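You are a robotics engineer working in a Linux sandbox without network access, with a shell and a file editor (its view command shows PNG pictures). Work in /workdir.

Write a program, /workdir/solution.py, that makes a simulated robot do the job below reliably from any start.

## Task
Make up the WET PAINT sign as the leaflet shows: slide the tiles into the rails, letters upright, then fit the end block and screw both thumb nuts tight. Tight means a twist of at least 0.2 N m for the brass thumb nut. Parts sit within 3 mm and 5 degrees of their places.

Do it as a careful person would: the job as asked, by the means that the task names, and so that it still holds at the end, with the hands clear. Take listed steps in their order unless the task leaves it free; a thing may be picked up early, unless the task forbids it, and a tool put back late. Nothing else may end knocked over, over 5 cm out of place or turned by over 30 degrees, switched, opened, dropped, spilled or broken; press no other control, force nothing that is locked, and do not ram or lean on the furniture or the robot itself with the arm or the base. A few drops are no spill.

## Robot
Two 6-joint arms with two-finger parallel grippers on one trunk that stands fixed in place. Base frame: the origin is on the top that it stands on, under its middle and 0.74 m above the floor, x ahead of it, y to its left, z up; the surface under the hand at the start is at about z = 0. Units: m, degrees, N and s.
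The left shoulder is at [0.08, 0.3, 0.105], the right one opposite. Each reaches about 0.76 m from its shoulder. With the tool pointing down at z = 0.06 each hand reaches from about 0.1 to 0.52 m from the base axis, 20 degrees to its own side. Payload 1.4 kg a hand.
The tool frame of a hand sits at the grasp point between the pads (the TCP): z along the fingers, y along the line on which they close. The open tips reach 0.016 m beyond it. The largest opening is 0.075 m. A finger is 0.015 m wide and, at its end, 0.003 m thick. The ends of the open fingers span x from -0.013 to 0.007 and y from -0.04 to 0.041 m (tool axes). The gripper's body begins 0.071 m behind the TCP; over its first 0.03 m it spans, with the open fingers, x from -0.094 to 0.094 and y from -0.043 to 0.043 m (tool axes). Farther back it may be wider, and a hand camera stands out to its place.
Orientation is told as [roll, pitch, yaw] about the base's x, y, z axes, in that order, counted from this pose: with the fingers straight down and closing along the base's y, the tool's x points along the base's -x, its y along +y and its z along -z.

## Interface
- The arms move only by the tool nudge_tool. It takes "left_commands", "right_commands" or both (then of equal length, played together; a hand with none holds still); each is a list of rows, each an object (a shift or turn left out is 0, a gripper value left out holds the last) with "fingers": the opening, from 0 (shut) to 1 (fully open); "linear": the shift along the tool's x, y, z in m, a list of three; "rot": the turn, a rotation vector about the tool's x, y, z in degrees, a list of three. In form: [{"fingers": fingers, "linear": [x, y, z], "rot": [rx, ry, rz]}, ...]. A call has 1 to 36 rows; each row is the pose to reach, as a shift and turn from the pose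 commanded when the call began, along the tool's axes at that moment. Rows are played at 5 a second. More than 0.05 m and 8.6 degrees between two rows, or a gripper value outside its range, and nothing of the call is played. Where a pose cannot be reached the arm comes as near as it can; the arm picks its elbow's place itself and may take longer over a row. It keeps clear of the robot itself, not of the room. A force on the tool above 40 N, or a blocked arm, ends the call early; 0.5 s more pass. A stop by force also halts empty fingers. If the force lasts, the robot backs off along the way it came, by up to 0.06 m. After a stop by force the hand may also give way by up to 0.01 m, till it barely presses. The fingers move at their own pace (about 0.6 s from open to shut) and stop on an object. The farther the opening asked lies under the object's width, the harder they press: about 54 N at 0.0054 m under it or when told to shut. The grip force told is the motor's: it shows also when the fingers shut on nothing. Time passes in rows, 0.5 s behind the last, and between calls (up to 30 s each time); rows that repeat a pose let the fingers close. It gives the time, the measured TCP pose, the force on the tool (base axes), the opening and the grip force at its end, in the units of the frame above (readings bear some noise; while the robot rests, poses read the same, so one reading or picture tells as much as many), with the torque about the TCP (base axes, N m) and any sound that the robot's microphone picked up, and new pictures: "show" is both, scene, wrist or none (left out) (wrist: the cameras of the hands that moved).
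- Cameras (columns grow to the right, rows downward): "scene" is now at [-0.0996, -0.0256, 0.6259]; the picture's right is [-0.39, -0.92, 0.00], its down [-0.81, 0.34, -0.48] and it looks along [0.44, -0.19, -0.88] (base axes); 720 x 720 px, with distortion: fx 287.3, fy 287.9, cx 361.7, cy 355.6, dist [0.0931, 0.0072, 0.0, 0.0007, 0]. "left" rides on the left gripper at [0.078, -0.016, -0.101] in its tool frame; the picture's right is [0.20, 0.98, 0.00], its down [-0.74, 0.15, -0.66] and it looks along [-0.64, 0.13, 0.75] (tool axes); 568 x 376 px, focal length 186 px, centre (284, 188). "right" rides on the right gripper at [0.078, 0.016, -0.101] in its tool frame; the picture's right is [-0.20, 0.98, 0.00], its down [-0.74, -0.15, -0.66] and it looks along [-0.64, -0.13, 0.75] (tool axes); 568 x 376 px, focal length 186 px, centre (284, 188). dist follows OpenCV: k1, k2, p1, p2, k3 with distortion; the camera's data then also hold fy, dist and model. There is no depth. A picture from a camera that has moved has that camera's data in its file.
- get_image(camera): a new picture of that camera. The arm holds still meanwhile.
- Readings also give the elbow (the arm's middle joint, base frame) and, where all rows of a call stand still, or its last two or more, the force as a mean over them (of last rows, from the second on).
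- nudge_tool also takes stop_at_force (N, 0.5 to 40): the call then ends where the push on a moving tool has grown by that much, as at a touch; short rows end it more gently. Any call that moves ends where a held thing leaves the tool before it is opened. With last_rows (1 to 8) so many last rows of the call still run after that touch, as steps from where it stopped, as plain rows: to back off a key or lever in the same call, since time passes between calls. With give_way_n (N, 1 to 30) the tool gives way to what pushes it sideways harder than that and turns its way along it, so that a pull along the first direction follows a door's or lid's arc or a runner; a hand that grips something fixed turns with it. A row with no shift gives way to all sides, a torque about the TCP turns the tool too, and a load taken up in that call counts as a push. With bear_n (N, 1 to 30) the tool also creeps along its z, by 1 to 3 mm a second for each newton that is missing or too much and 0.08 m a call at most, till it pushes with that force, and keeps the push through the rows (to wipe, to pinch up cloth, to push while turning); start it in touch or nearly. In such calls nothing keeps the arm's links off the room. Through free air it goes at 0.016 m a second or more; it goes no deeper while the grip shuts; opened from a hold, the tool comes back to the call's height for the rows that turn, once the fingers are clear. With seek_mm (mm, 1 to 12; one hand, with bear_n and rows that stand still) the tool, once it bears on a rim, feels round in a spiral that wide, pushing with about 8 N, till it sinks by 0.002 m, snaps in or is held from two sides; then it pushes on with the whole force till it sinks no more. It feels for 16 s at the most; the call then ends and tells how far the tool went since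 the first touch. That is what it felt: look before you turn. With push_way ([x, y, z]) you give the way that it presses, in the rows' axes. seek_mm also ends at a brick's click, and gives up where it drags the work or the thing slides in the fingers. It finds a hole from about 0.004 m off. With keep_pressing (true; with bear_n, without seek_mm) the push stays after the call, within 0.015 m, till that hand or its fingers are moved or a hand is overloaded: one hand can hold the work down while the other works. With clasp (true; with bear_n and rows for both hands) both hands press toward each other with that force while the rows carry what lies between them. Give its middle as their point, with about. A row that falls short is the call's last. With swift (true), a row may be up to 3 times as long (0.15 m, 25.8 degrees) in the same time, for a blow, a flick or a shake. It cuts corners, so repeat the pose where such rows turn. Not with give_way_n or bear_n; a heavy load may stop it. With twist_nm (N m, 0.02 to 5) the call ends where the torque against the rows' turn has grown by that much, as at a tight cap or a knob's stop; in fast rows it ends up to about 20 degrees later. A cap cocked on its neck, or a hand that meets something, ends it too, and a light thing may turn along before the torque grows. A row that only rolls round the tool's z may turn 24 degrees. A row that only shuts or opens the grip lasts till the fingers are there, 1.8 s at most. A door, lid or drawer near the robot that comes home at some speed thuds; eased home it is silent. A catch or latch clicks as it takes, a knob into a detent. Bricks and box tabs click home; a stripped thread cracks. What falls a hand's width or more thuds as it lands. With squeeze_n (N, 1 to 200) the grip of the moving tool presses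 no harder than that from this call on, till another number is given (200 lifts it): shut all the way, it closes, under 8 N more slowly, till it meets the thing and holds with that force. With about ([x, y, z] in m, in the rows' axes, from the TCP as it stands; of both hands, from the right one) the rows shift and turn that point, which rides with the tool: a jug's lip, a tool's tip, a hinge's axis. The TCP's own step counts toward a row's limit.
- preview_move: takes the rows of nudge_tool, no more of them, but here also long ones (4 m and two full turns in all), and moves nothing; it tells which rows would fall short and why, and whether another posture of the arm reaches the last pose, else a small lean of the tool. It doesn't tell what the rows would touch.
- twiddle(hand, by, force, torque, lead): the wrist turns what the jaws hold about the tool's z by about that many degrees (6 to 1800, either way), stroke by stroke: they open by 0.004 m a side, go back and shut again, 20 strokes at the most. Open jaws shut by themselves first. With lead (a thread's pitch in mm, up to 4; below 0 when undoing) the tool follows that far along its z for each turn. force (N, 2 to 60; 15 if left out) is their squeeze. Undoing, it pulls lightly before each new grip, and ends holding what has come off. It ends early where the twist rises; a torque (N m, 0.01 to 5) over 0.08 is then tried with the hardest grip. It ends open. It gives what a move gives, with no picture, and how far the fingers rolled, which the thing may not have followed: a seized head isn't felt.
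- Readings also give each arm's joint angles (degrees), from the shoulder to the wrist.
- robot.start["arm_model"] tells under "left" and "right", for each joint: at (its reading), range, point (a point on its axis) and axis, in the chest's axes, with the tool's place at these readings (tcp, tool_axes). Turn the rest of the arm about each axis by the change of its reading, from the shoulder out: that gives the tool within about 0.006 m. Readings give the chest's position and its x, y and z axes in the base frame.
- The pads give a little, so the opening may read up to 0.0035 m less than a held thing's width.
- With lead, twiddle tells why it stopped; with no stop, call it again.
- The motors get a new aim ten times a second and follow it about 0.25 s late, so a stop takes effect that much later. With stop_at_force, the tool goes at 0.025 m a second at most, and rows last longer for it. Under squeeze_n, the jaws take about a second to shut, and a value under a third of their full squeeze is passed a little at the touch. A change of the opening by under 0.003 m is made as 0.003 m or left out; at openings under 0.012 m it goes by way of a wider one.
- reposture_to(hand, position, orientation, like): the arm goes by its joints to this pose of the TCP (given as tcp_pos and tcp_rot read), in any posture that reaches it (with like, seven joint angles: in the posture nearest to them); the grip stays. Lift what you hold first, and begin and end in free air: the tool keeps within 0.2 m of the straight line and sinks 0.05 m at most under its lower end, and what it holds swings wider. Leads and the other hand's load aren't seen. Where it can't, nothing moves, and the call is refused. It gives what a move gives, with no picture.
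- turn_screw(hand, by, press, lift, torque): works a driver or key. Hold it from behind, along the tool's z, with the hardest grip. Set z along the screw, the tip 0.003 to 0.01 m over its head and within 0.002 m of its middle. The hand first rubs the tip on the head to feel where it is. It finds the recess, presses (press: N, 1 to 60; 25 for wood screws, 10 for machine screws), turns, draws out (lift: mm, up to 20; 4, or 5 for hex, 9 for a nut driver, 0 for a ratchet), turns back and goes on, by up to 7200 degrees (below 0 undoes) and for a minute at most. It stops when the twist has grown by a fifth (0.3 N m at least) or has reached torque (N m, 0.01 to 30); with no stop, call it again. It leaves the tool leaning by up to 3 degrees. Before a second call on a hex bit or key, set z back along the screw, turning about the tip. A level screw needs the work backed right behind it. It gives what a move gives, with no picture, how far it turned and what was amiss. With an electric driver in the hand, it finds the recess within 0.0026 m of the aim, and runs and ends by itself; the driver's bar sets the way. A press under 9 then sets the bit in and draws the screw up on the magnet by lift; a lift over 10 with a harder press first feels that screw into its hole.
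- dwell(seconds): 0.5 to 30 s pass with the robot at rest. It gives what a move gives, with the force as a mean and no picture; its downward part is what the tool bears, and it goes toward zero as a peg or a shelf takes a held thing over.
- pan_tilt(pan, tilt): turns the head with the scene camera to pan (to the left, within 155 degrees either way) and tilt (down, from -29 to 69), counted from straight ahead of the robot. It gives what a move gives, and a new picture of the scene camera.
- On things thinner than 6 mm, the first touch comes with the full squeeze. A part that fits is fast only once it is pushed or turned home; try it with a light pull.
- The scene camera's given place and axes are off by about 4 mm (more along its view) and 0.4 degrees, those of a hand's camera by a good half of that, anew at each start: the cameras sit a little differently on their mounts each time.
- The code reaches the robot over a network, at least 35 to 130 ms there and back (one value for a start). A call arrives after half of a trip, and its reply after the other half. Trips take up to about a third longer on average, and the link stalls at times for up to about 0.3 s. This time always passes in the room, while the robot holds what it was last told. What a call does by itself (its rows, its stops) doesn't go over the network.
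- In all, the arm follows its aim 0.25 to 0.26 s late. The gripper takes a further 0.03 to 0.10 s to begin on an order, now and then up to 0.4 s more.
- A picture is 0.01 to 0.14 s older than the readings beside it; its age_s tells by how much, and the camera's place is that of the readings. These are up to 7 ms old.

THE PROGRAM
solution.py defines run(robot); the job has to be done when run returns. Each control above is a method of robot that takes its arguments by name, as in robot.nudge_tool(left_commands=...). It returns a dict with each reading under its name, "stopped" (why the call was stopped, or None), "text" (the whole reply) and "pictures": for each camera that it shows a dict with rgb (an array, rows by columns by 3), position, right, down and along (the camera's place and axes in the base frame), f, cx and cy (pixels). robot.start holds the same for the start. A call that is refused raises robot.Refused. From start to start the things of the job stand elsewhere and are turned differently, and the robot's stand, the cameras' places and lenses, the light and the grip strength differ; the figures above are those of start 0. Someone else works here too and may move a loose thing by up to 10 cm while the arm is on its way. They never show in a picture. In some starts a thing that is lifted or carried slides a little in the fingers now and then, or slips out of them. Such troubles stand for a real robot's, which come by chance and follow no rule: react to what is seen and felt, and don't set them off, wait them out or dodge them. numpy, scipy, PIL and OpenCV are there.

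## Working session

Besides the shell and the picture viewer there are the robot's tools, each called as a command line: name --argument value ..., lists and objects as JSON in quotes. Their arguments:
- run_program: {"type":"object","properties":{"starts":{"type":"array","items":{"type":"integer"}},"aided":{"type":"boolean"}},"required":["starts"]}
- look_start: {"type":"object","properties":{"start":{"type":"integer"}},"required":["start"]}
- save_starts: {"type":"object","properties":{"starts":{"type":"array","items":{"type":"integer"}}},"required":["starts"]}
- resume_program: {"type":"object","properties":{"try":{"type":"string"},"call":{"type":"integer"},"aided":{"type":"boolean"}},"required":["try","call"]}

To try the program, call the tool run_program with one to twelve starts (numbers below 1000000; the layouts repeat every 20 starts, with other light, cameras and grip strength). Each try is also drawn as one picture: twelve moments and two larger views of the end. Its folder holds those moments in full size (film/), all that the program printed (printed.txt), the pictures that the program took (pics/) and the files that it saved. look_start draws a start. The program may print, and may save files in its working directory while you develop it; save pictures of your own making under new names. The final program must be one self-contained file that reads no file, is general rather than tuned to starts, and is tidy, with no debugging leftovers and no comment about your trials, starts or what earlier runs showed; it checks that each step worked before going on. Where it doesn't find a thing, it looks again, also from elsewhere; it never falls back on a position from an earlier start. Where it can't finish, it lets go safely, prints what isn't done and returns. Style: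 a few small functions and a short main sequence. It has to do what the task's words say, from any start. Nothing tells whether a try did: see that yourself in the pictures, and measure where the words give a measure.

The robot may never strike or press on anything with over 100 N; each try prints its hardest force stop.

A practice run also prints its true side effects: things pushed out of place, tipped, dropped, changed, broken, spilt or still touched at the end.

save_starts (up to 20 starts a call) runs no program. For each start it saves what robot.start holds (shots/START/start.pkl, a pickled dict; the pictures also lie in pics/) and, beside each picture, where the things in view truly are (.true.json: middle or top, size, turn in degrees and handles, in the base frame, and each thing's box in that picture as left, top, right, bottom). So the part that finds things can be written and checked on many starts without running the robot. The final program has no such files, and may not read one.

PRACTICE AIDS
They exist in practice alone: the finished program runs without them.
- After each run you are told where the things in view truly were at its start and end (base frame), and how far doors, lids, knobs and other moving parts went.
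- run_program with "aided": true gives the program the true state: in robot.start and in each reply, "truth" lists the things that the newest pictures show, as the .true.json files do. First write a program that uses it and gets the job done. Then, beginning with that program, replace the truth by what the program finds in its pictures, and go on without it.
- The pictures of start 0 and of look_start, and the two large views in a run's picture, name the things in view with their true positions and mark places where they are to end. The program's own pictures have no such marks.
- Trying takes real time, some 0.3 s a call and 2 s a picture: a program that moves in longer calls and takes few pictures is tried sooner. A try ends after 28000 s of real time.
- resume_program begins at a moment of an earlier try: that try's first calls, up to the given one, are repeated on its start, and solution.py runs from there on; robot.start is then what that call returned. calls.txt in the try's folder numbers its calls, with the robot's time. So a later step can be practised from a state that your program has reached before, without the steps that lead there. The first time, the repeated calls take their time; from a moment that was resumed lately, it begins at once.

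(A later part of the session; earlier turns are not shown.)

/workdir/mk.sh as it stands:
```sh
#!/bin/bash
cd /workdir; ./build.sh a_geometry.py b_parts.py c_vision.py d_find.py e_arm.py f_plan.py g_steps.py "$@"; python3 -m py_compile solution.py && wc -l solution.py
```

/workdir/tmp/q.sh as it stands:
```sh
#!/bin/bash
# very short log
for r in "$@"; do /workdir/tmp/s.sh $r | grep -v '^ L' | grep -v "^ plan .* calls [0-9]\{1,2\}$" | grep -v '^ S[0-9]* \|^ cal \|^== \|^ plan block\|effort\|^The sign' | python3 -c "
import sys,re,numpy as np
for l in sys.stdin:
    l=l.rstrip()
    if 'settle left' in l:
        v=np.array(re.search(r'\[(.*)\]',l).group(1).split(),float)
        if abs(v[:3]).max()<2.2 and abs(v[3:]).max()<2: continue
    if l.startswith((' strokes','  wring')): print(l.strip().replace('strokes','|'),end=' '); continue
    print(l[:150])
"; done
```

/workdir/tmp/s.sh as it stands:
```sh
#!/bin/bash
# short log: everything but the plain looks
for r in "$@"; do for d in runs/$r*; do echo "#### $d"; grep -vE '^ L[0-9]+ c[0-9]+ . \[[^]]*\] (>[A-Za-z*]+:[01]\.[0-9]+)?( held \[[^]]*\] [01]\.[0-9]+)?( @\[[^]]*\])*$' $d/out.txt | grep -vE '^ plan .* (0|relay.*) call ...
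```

resume_program --try "037_start142" --call 1654

```text
start 142: the program ran to its end; ended at 5114 s after 1132 calls; force stops 0; side effects: none; picture: runs/038_start142/film.png
truly, at the start (base frame, m): railed sign board middle [0.362, -0.144, 0.019], turned -104.0 degrees; diamond tile middle [0.45, 0.154, 0.011], turned -95.0 degrees; letter w tile middle [0.396, -0.449, 0.011], turned -76.0 degrees; letter e tile middle [0.371, 0.251, 0.011], turned -95.0 degrees; letter t tile middle [0.278, 0.169, 0.011], turned -95.0 degrees; diamond tile middle [0.331, -0.543, 0.011], turned -76.0 degrees; letter p tile middle [0.286, 0.258, 0.011], turned -95.0 degrees; letter a tile middle [0.414, -0.521, 0.011], turned -76.0 degrees; letter i tile middle [0.457, 0.244, 0.011], turned -95.0 degrees; letter n tile middle [0.364, 0.162, 0.011], turned -95.0 degrees; letter t tile middle [0.312, -0.47, 0.011], turned -76.0 degrees; end block middle [0.379, -0.61, 0.01], turned -76.0 degrees; brass thumb nut middle [0.27, -0.362, 0.007], turned -42.0 degrees; brass thumb nut middle [0.144, -0.313, 0.007], turned -163.0 degrees; tile tray middle [0.368, 0.206, 0.007], turned -95.0 degrees; end block tray middle [0.332, -0.546, 0.007], turned -76.0 degrees
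truly, at the end (base frame, m): railed sign board middle [0.365, -0.143, 0.019], turned -103.0 degrees; diamond tile middle [0.38, -0.237, 0.021], turned -103.0 degrees; letter w tile middle [0.41, -0.109, 0.021], turned -103.0 degrees; letter e tile middle [0.4, -0.151, 0.021], turned -103.0 degrees; letter t tile middle [0.31, -0.22, 0.021], turned -103.0 degrees; diamond tile middle [0.42, -0.066, 0.021], turned -103.0 degrees; letter p tile middle [0.349, -0.049, 0.021], turned -103.0 degrees; letter a tile middle [0.34, -0.092, 0.021], turned -103.0 degrees; letter i tile middle [0.33, -0.134, 0.021], turned -103.0 degrees; letter n tile middle [0.32, -0.177, 0.021], turned -103.0 degrees; letter t tile middle [0.39, -0.194, 0.021], turned -103.0 degrees; end block middle [0.334, -0.277, 0.02], turned -103.0 degrees; brass thumb nut middle [0.406, -0.293, 0.033], turned 7.0 degrees; brass thumb nut middle [0.262, -0.26, 0.033], turned -140.0 degrees; end block tray middle [0.332, -0.546, 0.007], turned -76.0 degrees; orange t-shirt middle [0.297, -0.79, 0.035], its own corners (two of the hem, then the upper outer ends) [[0.216, -0.785, 0.002], [0.292, -0.767, 0.001], [0.313, -0.888, 0.001], [0.236, -0.717, 0.003]], the middle of its top edge [0.389, -0.843, 0.002], 17% lying open
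```

```bash
cd /workdir; grep -v "stroke twist\|>board:0.[0-9]* @\|^ cal" runs/038_start142/out.txt | cut -c1-170 | sed -n '9,$p' | head -70; grep -c "^ L" runs/038_start142/out.txt
```

```text
== nut t=1925 call [30]
 plan nut [ 233. -228.    0.] right turn -30 lean 8 op 42 4 calls 4
 L8 c37 r [ 0.1  0.2 -1.8 -0.3 -0.4 -0.3] >nut:0.64
 L9 c39 r [-0.1  0.6 -0.  -0.  -0.   0. ] >nut:0.63
 L10 c47 r [ 1.4 -0.2 -0.1  0.2 -0.2  0.5] >board:0.96 held [ 2.4  0.8  0.4  0.  -0.  -0. ] 0.61 @[136.4 -74.4  47.8 120.9] @[136.4 -74.4  47.8 120.9]
 L11 c49 r [-0.2 -0.2  0.3  0.   0.1 -0.1] >board:0.97 held [ 0.3 -0.6  0.1 -0.   0.  -0. ] 0.56 @[137.  -74.9  41.2 120.3] @[137.  -74.9  41.2 120.3]
 L12 c52 r [ 0.4 -0.5 -0.3  0.  -0.1 -0.2] >board:0.97 held [ 0.2  0.1  0.1 -0.   0.   0. ] 0.56 @[137.8 -74.   39.  119.9] @[137.8 -74.   39.  119.9]
   settle left [ 0.2  0.1 -4.8 -0.1  0.   0. ] 5
 L13 c70 r [-1.2  2.3  0.2 -0.4  0.2  0.1]  held [-1.1 -0.9 -0.2 -0.   0.   0. ] 0.78 @[135.3 -75.6  29.9  50.4] @[135.3 -75.6  29.9  50.4]
 strokes right lean 0 [210.  12.]
 L14 c78 r [ 0.1 -2.   0.   0.2 -0.1 -0.1] >board:0.84 nut:0.19 @[137.4 -74.4  29.9  -0.1]
 L16 c92 r [ 0.3  0.8  0.3 -0.  -0.2  0.2] >board:0.85 nut:0.15 @[137.3 -74.2  28.8   0.1]
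 L17 c100 r [-0.7 -0.7 -0.4  0.   0.3 -0.2] >board:0.84 nut:0.54 @[137.8 -74.2  26.3  -0. ]
 L18 c107 r [ 0.4 -0.   0.2 -0.  -0.1  0.1] >board:0.83 nut:0.30 @[137.3 -74.3  27.7  -0. ]
 L19 c115 r [-0.1 -0.2 -0.   0.   0.  -0. ] >board:0.85 nut:0.22 @[137.3 -74.3  27.2  -0. ]
 L22 c137 r [ 0.1  0.   0.1 -0.  -0.1  0. ] >board:0.83 nut:0.54 @[137.5 -74.1  25.4   0. ]
 L24 c152 r [ 0.2 -0.7  0.2  0.1  0.  -0.2] >board:0.83 nut:0.54 @[137.4 -74.4  25.1  -0.1]
 L25 c159 r [-0.1 -0.1 -0.1 -0.1  0.   0.1] >board:0.84 nut:0.50 @[137.2 -74.3  25.8  -0.1]
 L26 c166 r [ 0.1 -0.   0.1  0.1 -0.  -0.1] >board:0.85 nut:0.50 @[137.1 -74.3  25.4  -0.1]
 L27 c173 r [ 0.   0.1 -0.1 -0.  -0.   0. ] >board:0.84 nut:0.18 @[137.3 -74.3  25.6  -0. ]
 L28 c181 r [-0.1  0.   0.1  0.   0.   0. ] >board:0.85 nut:0.50 @[137.2 -74.2  25.4  -0. ]
 L29 c189 r [-0.1  0.4 -0.1 -0.1  0.   0.1] >board:0.84 nut:0.54 @[137.2 -74.5  25.2   0.1]
 L30 c197 r [ 0.5 -0.2  0.1  0.1 -0.1 -0.1] >board:0.85 nut:0.54 @[137.3 -74.2  25.1  -0. ]
nut: the nut does not get tight
 S32 board[365, -146, 0]:0.95 tray:0.83 tray:0.53 nut[260, -259, 26]:0.68
 strokes right lean 8 [225.  27.]
 L33 c225 r [-1.4 -0.2  0.  -0.1  0.  -0. ] >board:0.85 nut:0.50 @[139.1 -72.4  25.4   0.2]
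 L34 c233 r [ 0.2  0.1 -0.2  0.  -0.1 -0. ] >board:0.83 nut:0.33 @[137.3 -74.3  25.6  -0. ]
 L35 c241 r [-0.2  0.8  0.1  0.  -0.   0.1] >board:0.85 nut:0.43 @[137.2 -74.1  25.5   0.1]
 L37 c256 r [ 0.1 -0.6  0.  -0.  -0.1 -0. ] >board:0.85 nut:0.54 @[137.6 -74.2  24.4  -0. ]
 L38 c264 r [-0.4 -0.2 -0.3 -0.   0.1  0. ] >board:0.83 nut:0.47 @[137.3 -74.3  25.6  -0.1]
 L40 c278 r [-0.7  0.1 -0.1 -0.   0.1  0.1] >board:0.84 nut:0.50 @[137.4 -74.3  25.3  -0. ]
 L41 c285 r [ 0.  -0.  -0.1  0.   0.  -0. ] >board:0.83 nut:0.54 @[137.3 -74.   24.9   0. ]
 L42 c292 r [-0.2 -0.3  0.2 -0.   0.1 -0. ] >board:0.84 nut:0.43 @[137.3 -74.3  25.6  -0. ]
 L43 c300 r [ 0.4  0.7  0.  -0.  -0.1  0.1] >board:0.83 nut:0.41 @[137.3 -74.2  25.6   0. ]
 L45 c316 r [-0.3 -0.5 -0.1 -0.   0.1 -0. ] >board:0.84 nut:0.50 @[137.5 -74.2  25.   -0. ]
 L46 c324 r [ 0.1  0.7  0.1  0.  -0.1  0.1] >board:0.85 nut:0.54 @[137.4 -74.1  25.    0. ]
 L47 c331 r [ 0.1 -0.3 -0.2  0.   0.  -0.1] >board:0.83 nut:0.43 @[137.3 -74.3  25.6  -0. ]
 L48 c338 r [-0.  -0.3 -0.  -0.  -0.  -0. ] >board:0.84 nut:0.39 @[137.3 -74.4  25.6  -0. ]
 L49 c345 r [ 0.3  0.8  0.3 -0.1 -0.1  0.1] >board:0.83 nut:0.53 @[137.2 -73.6  23.1   0.1]
 L50 c353 r [-0.6 -1.3 -0.6  0.   0.2 -0.1] >board:0.83 nut:0.30 @[137.3 -74.4  25.6  -0.1]
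nut: the nut does not get tight
 S51 board[368, -144, 0]:0.94 tray:0.84 tray:0.80 nut[261, -256, 26]:0.70
 strokes right lean 0 [210.  12.]
 L53 c379 r [-0.  -0.1 -0.1  0.1 -0.1 -0. ] >board:0.85 nut:0.50 @[137.3 -74.1  25.5  -0.1]
 L55 c394 r [ 0.3 -0.   0.1  0.1 -0.1 -0. ] >board:0.85 nut:0.46 @[137.3 -74.4  25.4  -0. ]
 L56 c402 r [-0.3 -0.2  0.1 -0.   0.1 -0. ] >board:0.83 nut:0.48 @[137.5 -74.8  25.3  -0.1]
 L60 c432 r [-0.3  0.2 -0.4 -0.   0.1 -0. ] >board:0.85 nut:0.43 @[137.3 -74.3  25.6  -0. ]
 L61 c439 r [ 0.3  0.3  0.5 -0.  -0.2  0.1] >board:0.84 nut:0.46 @[136.9 -74.4  25.4   0. ]
 L62 c446 r [-0.6 -0.2 -0.3  0.   0.1 -0. ] >board:0.84 nut:0.52 @[137.1 -74.5  25.4  -0. ]
 L63 c453 r [ 0.4 -0.5  0.3 -0.  -0.1 -0. ] >board:0.83 nut:0.54 @[137.3 -74.4  25.6   0. ]
 L64 c461 r [-0.1  0.3  0.   0.   0.  -0. ] >board:0.85 nut:0.54 @[137.2 -74.4  25.4  -0. ]
 L65 c469 r [ 0.2  0.  -0.1 -0.  -0.  -0. ] >board:0.83 nut:0.54 @[137.3 -74.2  25.6  -0. ]
 L66 c477 r [-0.5 -0.2  0.2 -0.1  0.   0. ] >board:0.85 nut:0.43 @[137.3 -74.3  25.6  -0. ]
 L67 c484 r [ 0.3  0.2 -0.3  0.1 -0.   0. ] >board:0.86 nut:0.54 @[137.  -74.5  25.4  -0. ]
 L69 c499 r [ 0.  -0.1 -0.2 -0.  -0.  -0.1] >board:0.86 nut:0.50 @[137.2 -74.3  25.4  -0. ]
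nut: the nut does not get tight
 S70 board[368, -145, 0]:0.96 tray:0.78 tray:0.55 nut[261, -258, 26]:0.63
 strokes right lean 8 [240.  42.]
 L71 c519 r [-0.1 -0.5 -0.9 -0.  -0.1  0.1] >board:0.90 nut:0.54 @[135.9 -73.8  25.7   0.2]
 L72 c527 r [-0.   0.3 -0.   0.  -0.  -0. ] >board:0.82 nut:0.54 @[137.  -73.7  25.3   0. ]
 L73 c534 r [-0.1 -0.2 -0.  -0.  -0.  -0. ] >board:0.82 nut:0.50 @[137.  -73.8  25.1   0. ]
 L76 c555 r [ 0.1 -0.2 -0.1  0.   0.   0. ] >board:0.82 nut:0.50 @[136.8 -73.9  25.5   0. ]
 L77 c562 r [-0.1  0.2  0.  -0.  -0.  -0. ] >board:0.82 nut:0.39 @[137.1 -73.9  25.2   0. ]
 L78 c569 r [ 0.2 -0.3 -0.1 -0.   0.  -0. ] >board:0.82 nut:0.54 @[136.8 -73.9  25.3  -0. ]
 L82 c597 r [ 0.1 -0.3 -0.2 -0.  -0.  -0. ] >board:0.82 nut:0.54 @[136.8 -73.9  25.2  -0. ]
 L83 c604 r [ 0.1  0.2 -0.   0.  -0.1  0.1] >board:0.82 nut:0.35 @[137.3 -74.3  25.6   0. ]
 L84 c611 r [ 0.1 -0.4  0.2  0.   0.  -0.2] >board:0.82 nut:0.54 @[136.7 -73.7  24.9  -0.1]
 L85 c618 r [-0.1  0.2  0.1 -0.  -0.   0.1] >board:0.82 nut:0.54 @[136.8 -73.6  25.1   0. ]
 L86 c625 r [-0.2  0.2  0.   0.   0.1  0.1] >board:0.82 nut:0.50 @[136.7 -73.8  25.6   0. ]
144
```

```bash
cd /workdir; ./mk.sh z_debug.py; rm -rf src_v6; cp -r src src_v6
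```

```text
1621 solution.py
```

run_program --starts '[162,182,202,183,160,146,153,154]'

```text
start 162: the program ran to its end; ended at 1675 s after 992 calls; force stops 0; side effects: none; picture: runs/039_start162/film.png
truly, at the start (base frame, m): railed sign board middle [0.362, -0.144, 0.019], turned -104.0 degrees; diamond tile middle [0.45, 0.154, 0.011], turned -95.0 degrees; letter w tile middle [0.396, -0.449, 0.011], turned -76.0 degrees; letter e tile middle [0.371, 0.251, 0.011], turned -95.0 degrees; letter t tile middle [0.278, 0.169, 0.011], turned -95.0 degrees; diamond tile middle [0.331, -0.543, 0.011], turned -76.0 degrees; letter p tile middle [0.286, 0.258, 0.011], turned -95.0 degrees; letter a tile middle [0.414, -0.521, 0.011], turned -76.0 degrees; letter i tile middle [0.457, 0.244, 0.011], turned -95.0 degrees; letter n tile middle [0.364, 0.162, 0.011], turned -95.0 degrees; letter t tile middle [0.312, -0.47, 0.011], turned -76.0 degrees; end block middle [0.379, -0.61, 0.01], turned -76.0 degrees; brass thumb nut middle [0.27, -0.362, 0.007], turned -42.0 degrees; brass thumb nut middle [0.144, -0.313, 0.007], turned -163.0 degrees; tile tray middle [0.368, 0.206, 0.007], turned -95.0 degrees; end block tray middle [0.332, -0.546, 0.007], turned -76.0 degrees
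truly, at the end (base frame, m): railed sign board middle [0.362, -0.144, 0.019], turned -104.0 degrees; diamond tile middle [0.376, -0.237, 0.021], turned -104.0 degrees; letter w tile middle [0.408, -0.109, 0.021], turned -104.0 degrees; letter e tile middle [0.398, -0.152, 0.021], turned -104.0 degrees; letter t tile middle [0.306, -0.22, 0.021], turned -104.0 degrees; diamond tile middle [0.418, -0.066, 0.021], turned -104.0 degrees; letter p tile middle [0.349, -0.049, 0.021], turned -104.0 degrees; letter a tile middle [0.338, -0.092, 0.021], turned -104.0 degrees; letter i tile middle [0.327, -0.135, 0.021], turned -104.0 degrees; letter n tile middle [0.317, -0.178, 0.021], turned -104.0 degrees; letter t tile middle [0.387, -0.195, 0.021], turned -104.0 degrees; end block middle [0.329, -0.277, 0.02], turned -104.0 degrees; brass thumb nut middle [0.402, -0.294, 0.033], turned -1.0 degrees; brass thumb nut middle [0.258, -0.259, 0.033], turned -122.0 degrees; end block tray middle [0.332, -0.546, 0.007], turned -76.0 degrees; orange t-shirt middle [0.297, -0.79, 0.035], its own corners (two of the hem, then the upper outer ends) [[0.216, -0.785, 0.002], [0.292, -0.767, 0.001], [0.313, -0.888, 0.001], [0.236, -0.717, 0.003]], the middle of its top edge [0.389, -0.843, 0.002], 17% lying open

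start 182: the program ran to its end; ended at 1642 s after 1048 calls; force stops 0; side effects: none; picture: runs/039_start182/film.png
truly, at the start (base frame, m): railed sign board middle [0.362, -0.144, 0.019], turned -104.0 degrees; diamond tile middle [0.45, 0.154, 0.011], turned -95.0 degrees; letter w tile middle [0.396, -0.449, 0.011], turned -76.0 degrees; letter e tile middle [0.371, 0.251, 0.011], turned -95.0 degrees; letter t tile middle [0.278, 0.169, 0.011], turned -95.0 degrees; diamond tile middle [0.331, -0.543, 0.011], turned -76.0 degrees; letter p tile middle [0.286, 0.258, 0.011], turned -95.0 degrees; letter a tile middle [0.414, -0.521, 0.011], turned -76.0 degrees; letter i tile middle [0.457, 0.244, 0.011], turned -95.0 degrees; letter n tile middle [0.364, 0.162, 0.011], turned -95.0 degrees; letter t tile middle [0.312, -0.47, 0.011], turned -76.0 degrees; end block middle [0.379, -0.61, 0.01], turned -76.0 degrees; brass thumb nut middle [0.27, -0.362, 0.007], turned -42.0 degrees; brass thumb nut middle [0.144, -0.313, 0.007], turned -163.0 degrees; tile tray middle [0.368, 0.206, 0.007], turned -95.0 degrees; end block tray middle [0.332, -0.546, 0.007], turned -76.0 degrees
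truly, at the end (base frame, m): railed sign board middle [0.362, -0.144, 0.019], turned -104.0 degrees; diamond tile middle [0.377, -0.237, 0.021], turned -104.0 degrees; letter w tile middle [0.408, -0.109, 0.021], turned -104.0 degrees; letter e tile middle [0.398, -0.152, 0.021], turned -104.0 degrees; letter t tile middle [0.306, -0.22, 0.021], turned -104.0 degrees; diamond tile middle [0.418, -0.066, 0.021], turned -104.0 degrees; letter p tile middle [0.349, -0.049, 0.021], turned -104.0 degrees; letter a tile middle [0.338, -0.092, 0.021], turned -104.0 degrees; letter i tile middle [0.328, -0.135, 0.021], turned -104.0 degrees; letter n tile middle [0.317, -0.177, 0.021], turned -104.0 degrees; letter t tile middle [0.387, -0.195, 0.021], turned -104.0 degrees; end block middle [0.33, -0.277, 0.02], turned -104.0 degrees; brass thumb nut middle [0.402, -0.294, 0.033], turned 3.0 degrees; brass thumb nut middle [0.258, -0.259, 0.033], turned -39.0 degrees; end block tray middle [0.332, -0.546, 0.007], turned -76.0 degrees; orange t-shirt middle [0.297, -0.79, 0.035], its own corners (two of the hem, then the upper outer ends) [[0.216, -0.785, 0.002], [0.292, -0.767, 0.001], [0.313, -0.888, 0.001], [0.236, -0.717, 0.003]], the middle of its top edge [0.389, -0.843, 0.002], 17% lying open

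start 202: the program ran to its end; ended at 1753 s after 1256 calls; force stops 0; side effects: none; picture: runs/039_start202/film.png
truly, at the start (base frame, m): railed sign board middle [0.362, -0.144, 0.019], turned -104.0 degrees; diamond tile middle [0.45, 0.154, 0.011], turned -95.0 degrees; letter w tile middle [0.396, -0.449, 0.011], turned -76.0 degrees; letter e tile middle [0.371, 0.251, 0.011], turned -95.0 degrees; letter t tile middle [0.278, 0.169, 0.011], turned -95.0 degrees; diamond tile middle [0.331, -0.543, 0.011], turned -76.0 degrees; letter p tile middle [0.286, 0.258, 0.011], turned -95.0 degrees; letter a tile middle [0.414, -0.521, 0.011], turned -76.0 degrees; letter i tile middle [0.457, 0.244, 0.011], turned -95.0 degrees; letter n tile middle [0.364, 0.162, 0.011], turned -95.0 degrees; letter t tile middle [0.312, -0.47, 0.011], turned -76.0 degrees; end block middle [0.379, -0.61, 0.01], turned -76.0 degrees; brass thumb nut middle [0.27, -0.362, 0.007], turned -42.0 degrees; brass thumb nut middle [0.144, -0.313, 0.007], turned -163.0 degrees; tile tray middle [0.368, 0.206, 0.007], turned -95.0 degrees; end block tray middle [0.332, -0.546, 0.007], turned -76.0 degrees
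truly, at the end (base frame, m): railed sign board middle [0.364, -0.144, 0.019], turned -103.0 degrees; diamond tile middle [0.379, -0.237, 0.021], turned -103.0 degrees; letter w tile middle [0.409, -0.109, 0.021], turned -103.0 degrees; letter e tile middle [0.399, -0.152, 0.021], turned -103.0 degrees; letter t tile middle [0.309, -0.221, 0.021], turned -103.0 degrees; diamond tile middle [0.419, -0.066, 0.021], turned -103.0 degrees; letter p tile middle [0.349, -0.05, 0.021], turned -103.0 degrees; letter a tile middle [0.339, -0.093, 0.021], turned -103.0 degrees; letter i tile middle [0.329, -0.135, 0.021], turned -103.0 degrees; letter n tile middle [0.319, -0.178, 0.021], turned -103.0 degrees; letter t tile middle [0.389, -0.195, 0.021], turned -103.0 degrees; end block middle [0.333, -0.278, 0.02], turned -103.0 degrees; brass thumb nut middle [0.405, -0.294, 0.033], turned 3.0 degrees; brass thumb nut middle [0.261, -0.26, 0.033], turned -35.0 degrees; end block tray middle [0.331, -0.545, 0.007], turned -76.0 degrees; orange t-shirt middle [0.297, -0.79, 0.035], its own corners (two of the hem, then the upper outer ends) [[0.216, -0.785, 0.002], [0.292, -0.767, 0.001], [0.313, -0.888, 0.001], [0.236, -0.717, 0.003]], the middle of its top edge [0.389, -0.843, 0.002], 17% lying open

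start 183: the program ran to its end; ended at 1654 s after 1017 calls; force stops 0; side effects: none; picture: runs/039_start183/film.png
truly, at the start (base frame, m): railed sign board middle [0.3, 0.074, 0.019], turned -148.0 degrees; diamond tile middle [0.424, 0.416, 0.011], turned -88.0 degrees; letter w tile middle [0.46, -0.195, 0.011], turned -81.0 degrees; letter e tile middle [0.335, 0.503, 0.011], turned -88.0 degrees; letter t tile middle [0.252, 0.411, 0.011], turned -88.0 degrees; diamond tile middle [0.387, -0.282, 0.011], turned -81.0 degrees; letter p tile middle [0.249, 0.501, 0.011], turned -88.0 degrees; letter a tile middle [0.472, -0.269, 0.011], turned -81.0 degrees; letter i tile middle [0.421, 0.506, 0.011], turned -88.0 degrees; letter n tile middle [0.338, 0.413, 0.011], turned -88.0 degrees; letter t tile middle [0.375, -0.208, 0.011], turned -81.0 degrees; end block middle [0.428, -0.354, 0.01], turned -81.0 degrees; brass thumb nut middle [0.253, -0.116, 0.007], turned 81.0 degrees; brass thumb nut middle [0.069, -0.171, 0.007], turned -136.0 degrees; end block tray middle [0.387, -0.285, 0.007], turned -81.0 degrees; tile tray middle [0.336, 0.458, 0.007], turned -88.0 degrees
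truly, at the end (base frame, m): railed sign board middle [0.299, 0.075, 0.019], turned -149.0 degrees; diamond tile middle [0.244, -0.002, 0.021], turned -149.0 degrees; letter w tile middle [0.356, 0.067, 0.021], turned -148.0 degrees; letter e tile middle [0.319, 0.044, 0.021], turned -148.0 degrees; letter t tile middle [0.206, 0.06, 0.021], turned -148.0 degrees; diamond tile middle [0.394, 0.09, 0.021], turned -149.0 degrees; letter p tile middle [0.357, 0.152, 0.021], turned -149.0 degrees; letter a tile middle [0.319, 0.129, 0.021], turned -149.0 degrees; letter i tile middle [0.281, 0.106, 0.021], turned -149.0 degrees; letter n tile middle [0.244, 0.083, 0.021], turned -149.0 degrees; letter t tile middle [0.281, 0.021, 0.021], turned -149.0 degrees; end block middle [0.183, 0.003, 0.02], turned 31.0 degrees; brass thumb nut middle [0.221, -0.059, 0.033], turned 81.0 degrees; brass thumb nut middle [0.144, 0.067, 0.033], turned -136.0 degrees; orange t-shirt middle [0.297, -0.54, 0.035], its own corners (two of the hem, then the upper outer ends) [[0.216, -0.535, 0.002], [0.292, -0.517, 0.001], [0.313, -0.638, 0.001], [0.236, -0.467, 0.003]], the middle of its top edge [0.389, -0.593, 0.002], 17% lying open; tile tray middle [0.336, 0.458, 0.007], turned -88.0 degrees

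start 160: the program ran to its end; ended at 1504 s after 771 calls; force stops 0; side effects: none; picture: runs/039_start160/film.png
truly, at the start (base frame, m): railed sign board middle [0.305, -0.224, 0.019], turned 41.0 degrees; diamond tile middle [0.434, 0.081, 0.011], turned -88.0 degrees; letter w tile middle [0.465, -0.526, 0.011], turned -97.0 degrees; letter e tile middle [0.345, 0.169, 0.011], turned -88.0 degrees; letter t tile middle [0.262, 0.076, 0.011], turned -88.0 degrees; diamond tile middle [0.371, -0.59, 0.011], turned -97.0 degrees; letter p tile middle [0.259, 0.166, 0.011], turned -88.0 degrees; letter a tile middle [0.457, -0.6, 0.011], turned -97.0 degrees; letter i tile middle [0.431, 0.171, 0.011], turned -88.0 degrees; letter n tile middle [0.348, 0.079, 0.011], turned -88.0 degrees; letter t tile middle [0.38, -0.516, 0.011], turned -97.0 degrees; end block middle [0.392, -0.67, 0.01], turned -97.0 degrees; brass thumb nut middle [0.106, -0.461, 0.007], turned -152.0 degrees; brass thumb nut middle [0.257, -0.564, 0.011], turned -47.0 degrees; tile tray middle [0.346, 0.124, 0.007], turned -88.0 degrees; end block tray middle [0.371, -0.593, 0.007], turned -97.0 degrees
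truly, at the end (base frame, m): railed sign board middle [0.306, -0.223, 0.019], turned 41.0 degrees; diamond tile middle [0.215, -0.253, 0.021], turned 41.0 degrees; letter w tile middle [0.248, -0.225, 0.021], turned 41.0 degrees; letter e tile middle [0.282, -0.196, 0.021], turned 41.0 degrees; letter t tile middle [0.315, -0.168, 0.021], turned 41.0 degrees; diamond tile middle [0.348, -0.139, 0.021], turned 41.0 degrees; letter p tile middle [0.262, -0.308, 0.021], turned 41.0 degrees; letter a tile middle [0.296, -0.279, 0.021], turned 41.0 degrees; letter i tile middle [0.329, -0.251, 0.021], turned 41.0 degrees; letter n tile middle [0.363, -0.222, 0.021], turned 41.0 degrees; letter t tile middle [0.396, -0.194, 0.021], turned 41.0 degrees; end block middle [0.41, -0.134, 0.02], turned -139.0 degrees; brass thumb nut middle [0.458, -0.19, 0.033], turned 106.0 degrees; brass thumb nut middle [0.361, -0.078, 0.033], turned -65.0 degrees; end block tray middle [0.371, -0.593, 0.007], turned -97.0 degrees; orange t-shirt middle [0.297, -0.84, 0.035], its own corners (two of the hem, then the upper outer ends) [[0.216, -0.835, 0.002], [0.292, -0.817, 0.001], [0.313, -0.938, 0.001], [0.236, -0.767, 0.003]], the middle of its top edge [0.389, -0.893, 0.002], 17% lying open

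start 146: the program ran to its end; ended at 1588 s after 858 calls; force stops 0; side effects: none; picture: runs/039_start146/film.png
truly, at the start (base frame, m): railed sign board middle [0.333, -0.097, 0.019], turned -81.0 degrees; diamond tile middle [0.449, 0.19, 0.011], turned -100.0 degrees; letter w tile middle [0.484, -0.4, 0.011], turned -89.0 degrees; letter e tile middle [0.38, 0.294, 0.011], turned -100.0 degrees; letter t tile middle [0.28, 0.221, 0.011], turned -100.0 degrees; diamond tile middle [0.399, -0.477, 0.011], turned -89.0 degrees; letter p tile middle [0.296, 0.309, 0.011], turned -100.0 degrees; letter a tile middle [0.485, -0.475, 0.011], turned -89.0 degrees; letter i tile middle [0.465, 0.279, 0.011], turned -100.0 degrees; letter n tile middle [0.364, 0.205, 0.011], turned -100.0 degrees; letter t tile middle [0.398, -0.402, 0.011], turned -89.0 degrees; end block middle [0.431, -0.553, 0.01], turned -89.0 degrees; brass thumb nut middle [0.233, -0.313, 0.007], turned 47.0 degrees; brass thumb nut middle [0.286, -0.418, 0.011], turned 158.0 degrees; tile tray middle [0.372, 0.25, 0.007], turned -100.0 degrees; end block tray middle [0.399, -0.48, 0.007], turned -89.0 degrees
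truly, at the end (base frame, m): railed sign board middle [0.334, -0.097, 0.019], turned -81.0 degrees; diamond tile middle [0.383, -0.177, 0.021], turned -81.0 degrees; letter w tile middle [0.362, -0.047, 0.021], turned -81.0 degrees; letter e tile middle [0.369, -0.09, 0.021], turned -81.0 degrees; letter t tile middle [0.312, -0.189, 0.021], turned -81.0 degrees; diamond tile middle [0.355, -0.003, 0.021], turned -81.0 degrees; letter p tile middle [0.284, -0.015, 0.021], turned -81.0 degrees; letter a tile middle [0.291, -0.058, 0.021], turned -81.0 degrees; letter i tile middle [0.299, -0.102, 0.021], turned -81.0 degrees; letter n tile middle [0.306, -0.145, 0.021], turned -81.0 degrees; letter t tile middle [0.376, -0.134, 0.021], turned -81.0 degrees; end block middle [0.356, -0.232, 0.02], turned -81.0 degrees; brass thumb nut middle [0.429, -0.22, 0.033], turned 113.0 degrees; brass thumb nut middle [0.283, -0.244, 0.033], turned -134.0 degrees; orange t-shirt middle [0.297, -0.74, 0.035], its own corners (two of the hem, then the upper outer ends) [[0.216, -0.735, 0.002], [0.292, -0.717, 0.001], [0.313, -0.838, 0.001], [0.236, -0.667, 0.003]], the middle of its top edge [0.389, -0.793, 0.002], 17% lying open; end block tray middle [0.399, -0.48, 0.007], turned -89.0 degrees

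start 153: the program ran to its end; ended at 1643 s after 931 calls; force stops 0; side effects: none; picture: runs/039_start153/film.png
truly, at the start (base frame, m): railed sign board middle [0.352, -0.094, 0.019], turned -88.0 degrees; diamond tile middle [0.452, 0.188, 0.011], turned -92.0 degrees; letter w tile middle [0.449, -0.359, 0.011], turned -98.0 degrees; letter e tile middle [0.369, 0.281, 0.011], turned -92.0 degrees; letter t tile middle [0.28, 0.194, 0.011], turned -92.0 degrees; diamond tile middle [0.353, -0.421, 0.011], turned -98.0 degrees; letter p tile middle [0.283, 0.284, 0.011], turned -92.0 degrees; letter a tile middle [0.439, -0.433, 0.011], turned -98.0 degrees; letter i tile middle [0.455, 0.278, 0.011], turned -92.0 degrees; letter n tile middle [0.366, 0.191, 0.011], turned -92.0 degrees; letter t tile middle [0.364, -0.347, 0.011], turned -98.0 degrees; end block middle [0.372, -0.502, 0.01], turned -98.0 degrees; brass thumb nut middle [0.191, -0.237, 0.007], turned 44.0 degrees; brass thumb nut middle [0.264, -0.411, 0.011], turned 82.0 degrees; tile tray middle [0.368, 0.236, 0.007], turned -92.0 degrees; end block tray middle [0.353, -0.424, 0.007], turned -98.0 degrees
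truly, at the end (base frame, m): railed sign board middle [0.352, -0.094, 0.019], turned -88.0 degrees; diamond tile middle [0.391, -0.18, 0.021], turned -88.0 degrees; letter w tile middle [0.386, -0.048, 0.021], turned -88.0 degrees; letter e tile middle [0.388, -0.092, 0.021], turned -88.0 degrees; letter t tile middle [0.319, -0.182, 0.021], turned -88.0 degrees; diamond tile middle [0.385, -0.004, 0.021], turned -88.0 degrees; letter p tile middle [0.313, -0.006, 0.021], turned -88.0 degrees; letter a tile middle [0.314, -0.05, 0.021], turned -88.0 degrees; letter i tile middle [0.316, -0.094, 0.021], turned -88.0 degrees; letter n tile middle [0.317, -0.138, 0.021], turned -88.0 degrees; letter t tile middle [0.389, -0.136, 0.021], turned -88.0 degrees; end block middle [0.357, -0.231, 0.02], turned -88.0 degrees; brass thumb nut middle [0.43, -0.228, 0.033], turned -75.0 degrees; brass thumb nut middle [0.264, -0.411, 0.011], turned 82.0 degrees; orange t-shirt middle [0.297, -0.74, 0.035], its own corners (two of the hem, then the upper outer ends) [[0.216, -0.735, 0.002], [0.292, -0.717, 0.001], [0.313, -0.838, 0.001], [0.236, -0.667, 0.003]], the middle of its top edge [0.389, -0.793, 0.002], 17% lying open; end block tray middle [0.353, -0.424, 0.007], turned -98.0 degrees

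start 154: the program ran to its end; ended at 1471 s after 800 calls; force stops 0; side effects: none; picture: runs/039_start154/film.png
truly, at the start (base frame, m): railed sign board middle [0.351, -0.187, 0.019], turned -91.0 degrees; diamond tile middle [0.41, 0.138, 0.011], turned -82.0 degrees; letter w tile middle [0.466, -0.439, 0.011], turned -84.0 degrees; letter e tile middle [0.313, 0.216, 0.011], turned -82.0 degrees; letter t tile middle [0.239, 0.116, 0.011], turned -82.0 degrees; diamond tile middle [0.389, -0.523, 0.011], turned -84.0 degrees; letter p tile middle [0.227, 0.205, 0.011], turned -82.0 degrees; letter a tile middle [0.474, -0.513, 0.011], turned -84.0 degrees; letter i tile middle [0.398, 0.228, 0.011], turned -82.0 degrees; letter n tile middle [0.324, 0.127, 0.011], turned -82.0 degrees; letter t tile middle [0.381, -0.448, 0.011], turned -84.0 degrees; end block middle [0.427, -0.596, 0.01], turned -84.0 degrees; brass thumb nut middle [0.165, -0.391, 0.007], turned 167.0 degrees; brass thumb nut middle [0.226, -0.319, 0.007], turned -19.0 degrees; tile tray middle [0.318, 0.172, 0.007], turned -82.0 degrees; end block tray middle [0.389, -0.526, 0.007], turned -84.0 degrees
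truly, at the end (base frame, m): railed sign board middle [0.352, -0.188, 0.019], turned -91.0 degrees; diamond tile middle [0.388, -0.275, 0.021], turned -91.0 degrees; letter w tile middle [0.388, -0.143, 0.021], turned -91.0 degrees; letter e tile middle [0.388, -0.187, 0.021], turned -91.0 degrees; letter t tile middle [0.316, -0.275, 0.021], turned -91.0 degrees; diamond tile middle [0.389, -0.099, 0.021], turned -91.0 degrees; letter p tile middle [0.317, -0.099, 0.021], turned -91.0 degrees; letter a tile middle [0.317, -0.143, 0.021], turned -91.0 degrees; letter i tile middle [0.316, -0.187, 0.021], turned -91.0 degrees; letter n tile middle [0.316, -0.231, 0.021], turned -91.0 degrees; letter t tile middle [0.388, -0.231, 0.021], turned -91.0 degrees; end block middle [0.35, -0.325, 0.02], turned -90.0 degrees; brass thumb nut middle [0.277, -0.324, 0.033], turned -139.0 degrees; brass thumb nut middle [0.425, -0.325, 0.033], turned 40.0 degrees; orange t-shirt middle [0.297, -0.79, 0.035], its own corners (two of the hem, then the upper outer ends) [[0.216, -0.785, 0.002], [0.292, -0.767, 0.001], [0.313, -0.888, 0.001], [0.236, -0.717, 0.003]], the middle of its top edge [0.389, -0.843, 0.002], 17% lying open; end block tray middle [0.389, -0.526, 0.007], turned -84.0 degrees
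```

```bash
cd /workdir; tmp/q.sh 039 | grep -v "settle left"; awk '/== a thumb nut/{n++} n>=2' runs/039_start153/out.txt | cut -c1-170 | head -40; grep "^ S" runs/039_start153/out.txt | head -1 | cut -c1-250
```

```text
#### runs/039_start146
tile 1 of PAINT: the P is not where it was
| right lean 0 [195.  -3.] wring 0.51/0.09 wring 0.45/0.09 | right lean 0 [180. -18.] wring 0.41/0.07 wring 0.49/0.07 END t=1588 calls 858 real 1505
#### runs/039_start153
tile 3 of *WET*: the E is not where it was
| right lean 0 [195.  -3.] wring 0.31/0.07 wring 0.49/0.07 wring 0.28/0.07 wring 0.27/0.07 wring 0.26/0.07 wring 0.26/0.07 wring 0.27/0.07 wring 0.24/0.07 a thumb nut: the nut does not get tight
a thumb nut: the fingers missed the nut
a thumb nut: the fingers missed the nut
a thumb nut: the nut is not where it was
a thumb nut: the nut is not where it was
a thumb nut: the right hand does not get to its place
a thumb nut: the nut is not where it was
Not done: a thumb nut and what follows it.
END t=1643 calls 931 real 1545
#### runs/039_start154
| right lean 0 [180. -18.] wring 0.42/0.07 wring 0.46/0.07 | right lean 0 [180. -18.] wring 0.57/0.07 wring 0.44/0.07 END t=1471 calls 800 real 1446
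#### runs/039_start160
| right lean 0 [  75. -123.] wring 0.42/0.06 wring 0.39/0.06 END t=1504 calls 771 real 1465
#### runs/039_start162
   !! call 302 ['stopped in row 8 (right hand): the held thing left the tool; the commanded pose is now the measured one']
tile 2 of PAINT: a part slipped out of the right hand
| right lean 0 [195.  -3.] wring 0.50/0.09 wring 0.24/0.09 wring 0.28/0.09 wring 0.30/0.09 wring 0.51/0.09  plan nut [ 135. -311.    0.] right turn 150 lean 16 op 42 0 calls 101
| right lean 0 [210.  12.] wring 0.50/0.09 wring 0.49/0.09 END t=1675 calls 992 real 1619
#### runs/039_start182
| right lean 0 [195.  -3.] wring 0.29/0.08 wring 0.44/0.08 wring 0.44/0.08  plan nut [ 141. -310.    0.] right turn 150 lean 24 op 42 3 calls 186
| right lean 0 [210.  12.] wring 0.44/0.08 wring 0.42/0.08 END t=1642 calls 1048 real 1574
#### runs/039_start183
tile 1 of *WET*: the * is not where it was
| right lean 0 [300. 102.] wring 0.40/0.10 wring 0.33/0.10 wring 0.47/0.10  plan nut [  63. -174.   -0.] right turn -120 lean 8 op 75 relay [ 260. -100.] -150 calls 263
   !! call 850 ["right hand out of reach, : row 36 (row 36: the robot's body; short by 0.009 m and 0.0 degrees)"]
| left lean 8 [180. -18.] wring 0.45/0.07 wring 0.44/0.07 END t=1654 calls 1017 real 1558
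#### runs/039_start202
a thumb nut: the right hand does not get to its place
 plan nut [ 142. -312.   -0.] right turn 150 lean 16 op 42 9 calls 147
a thumb nut: the right hand does not get to its place
 plan nut [ 143. -314.    0.] right turn 120 lean 16 op 34 3 calls 124
| right lean 0 [210.  12.] wring 0.43/0.09 wring 0.44/0.09 END t=1753 calls 1256 real 1664
 S1 board[350, -92, 0]:0.92 tray:0.82 tray:0.70 A:1.00 *:0.99 W:0.98 T:0.93 N:1.00 T:0.99 *:1.00 P:0.99 E:0.99 I:0.96 nut[188, -234, 0]:0.71 nut[260, -408, 4]:0.70
```

```bash
cd /workdir && ls && wc -l src/*.py && grep -n "== " runs/039_start153/out.txt | tail -30
```

```text
__pycache__
build.sh
dev
mk.sh
pics
runs
shots
solution.py
src
src_v1
src_v2
src_v3
src_v4
src_v5
src_v6
start0
tmp
   89 src/a_geometry.py
  177 src/b_parts.py
  151 src/c_vision.py
  162 src/d_find.py
  389 src/e_arm.py
  100 src/f_plan.py
  441 src/g_steps.py
   18 src/x_data.py
  100 src/x_exp.py
    9 src/x_fric.py
    8 src/x_nut.py
   24 src/x_prev.py
    7 src/y_quiet.py
  112 src/z_debug.py
   41 src/z_exp.py
    8 src/z_t.py
 1836 total
1:== finding the parts t=0 call [0]
11:== tile 1 of *WET* t=84 call [26]
18:== tile 2 of *WET* t=116 call [51]
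25:== tile 3 of *WET* t=142 call [74]
42:== tile 4 of *WET* t=268 call [147]
49:== tile 5 of *WET* t=295 call [171]
60:== pushing *WET* home t=384 call [227]
63:== tile 1 of PAINT t=396 call [238]
74:== tile 2 of PAINT t=488 call [295]
81:== tile 3 of PAINT t=520 call [322]
92:== tile 4 of PAINT t=614 call [378]
103:== tile 5 of PAINT t=708 call [433]
114:== pushing PAINT home t=801 call [487]
117:== the end block t=815 call [497]
126:== a thumb nut t=864 call [541]
```

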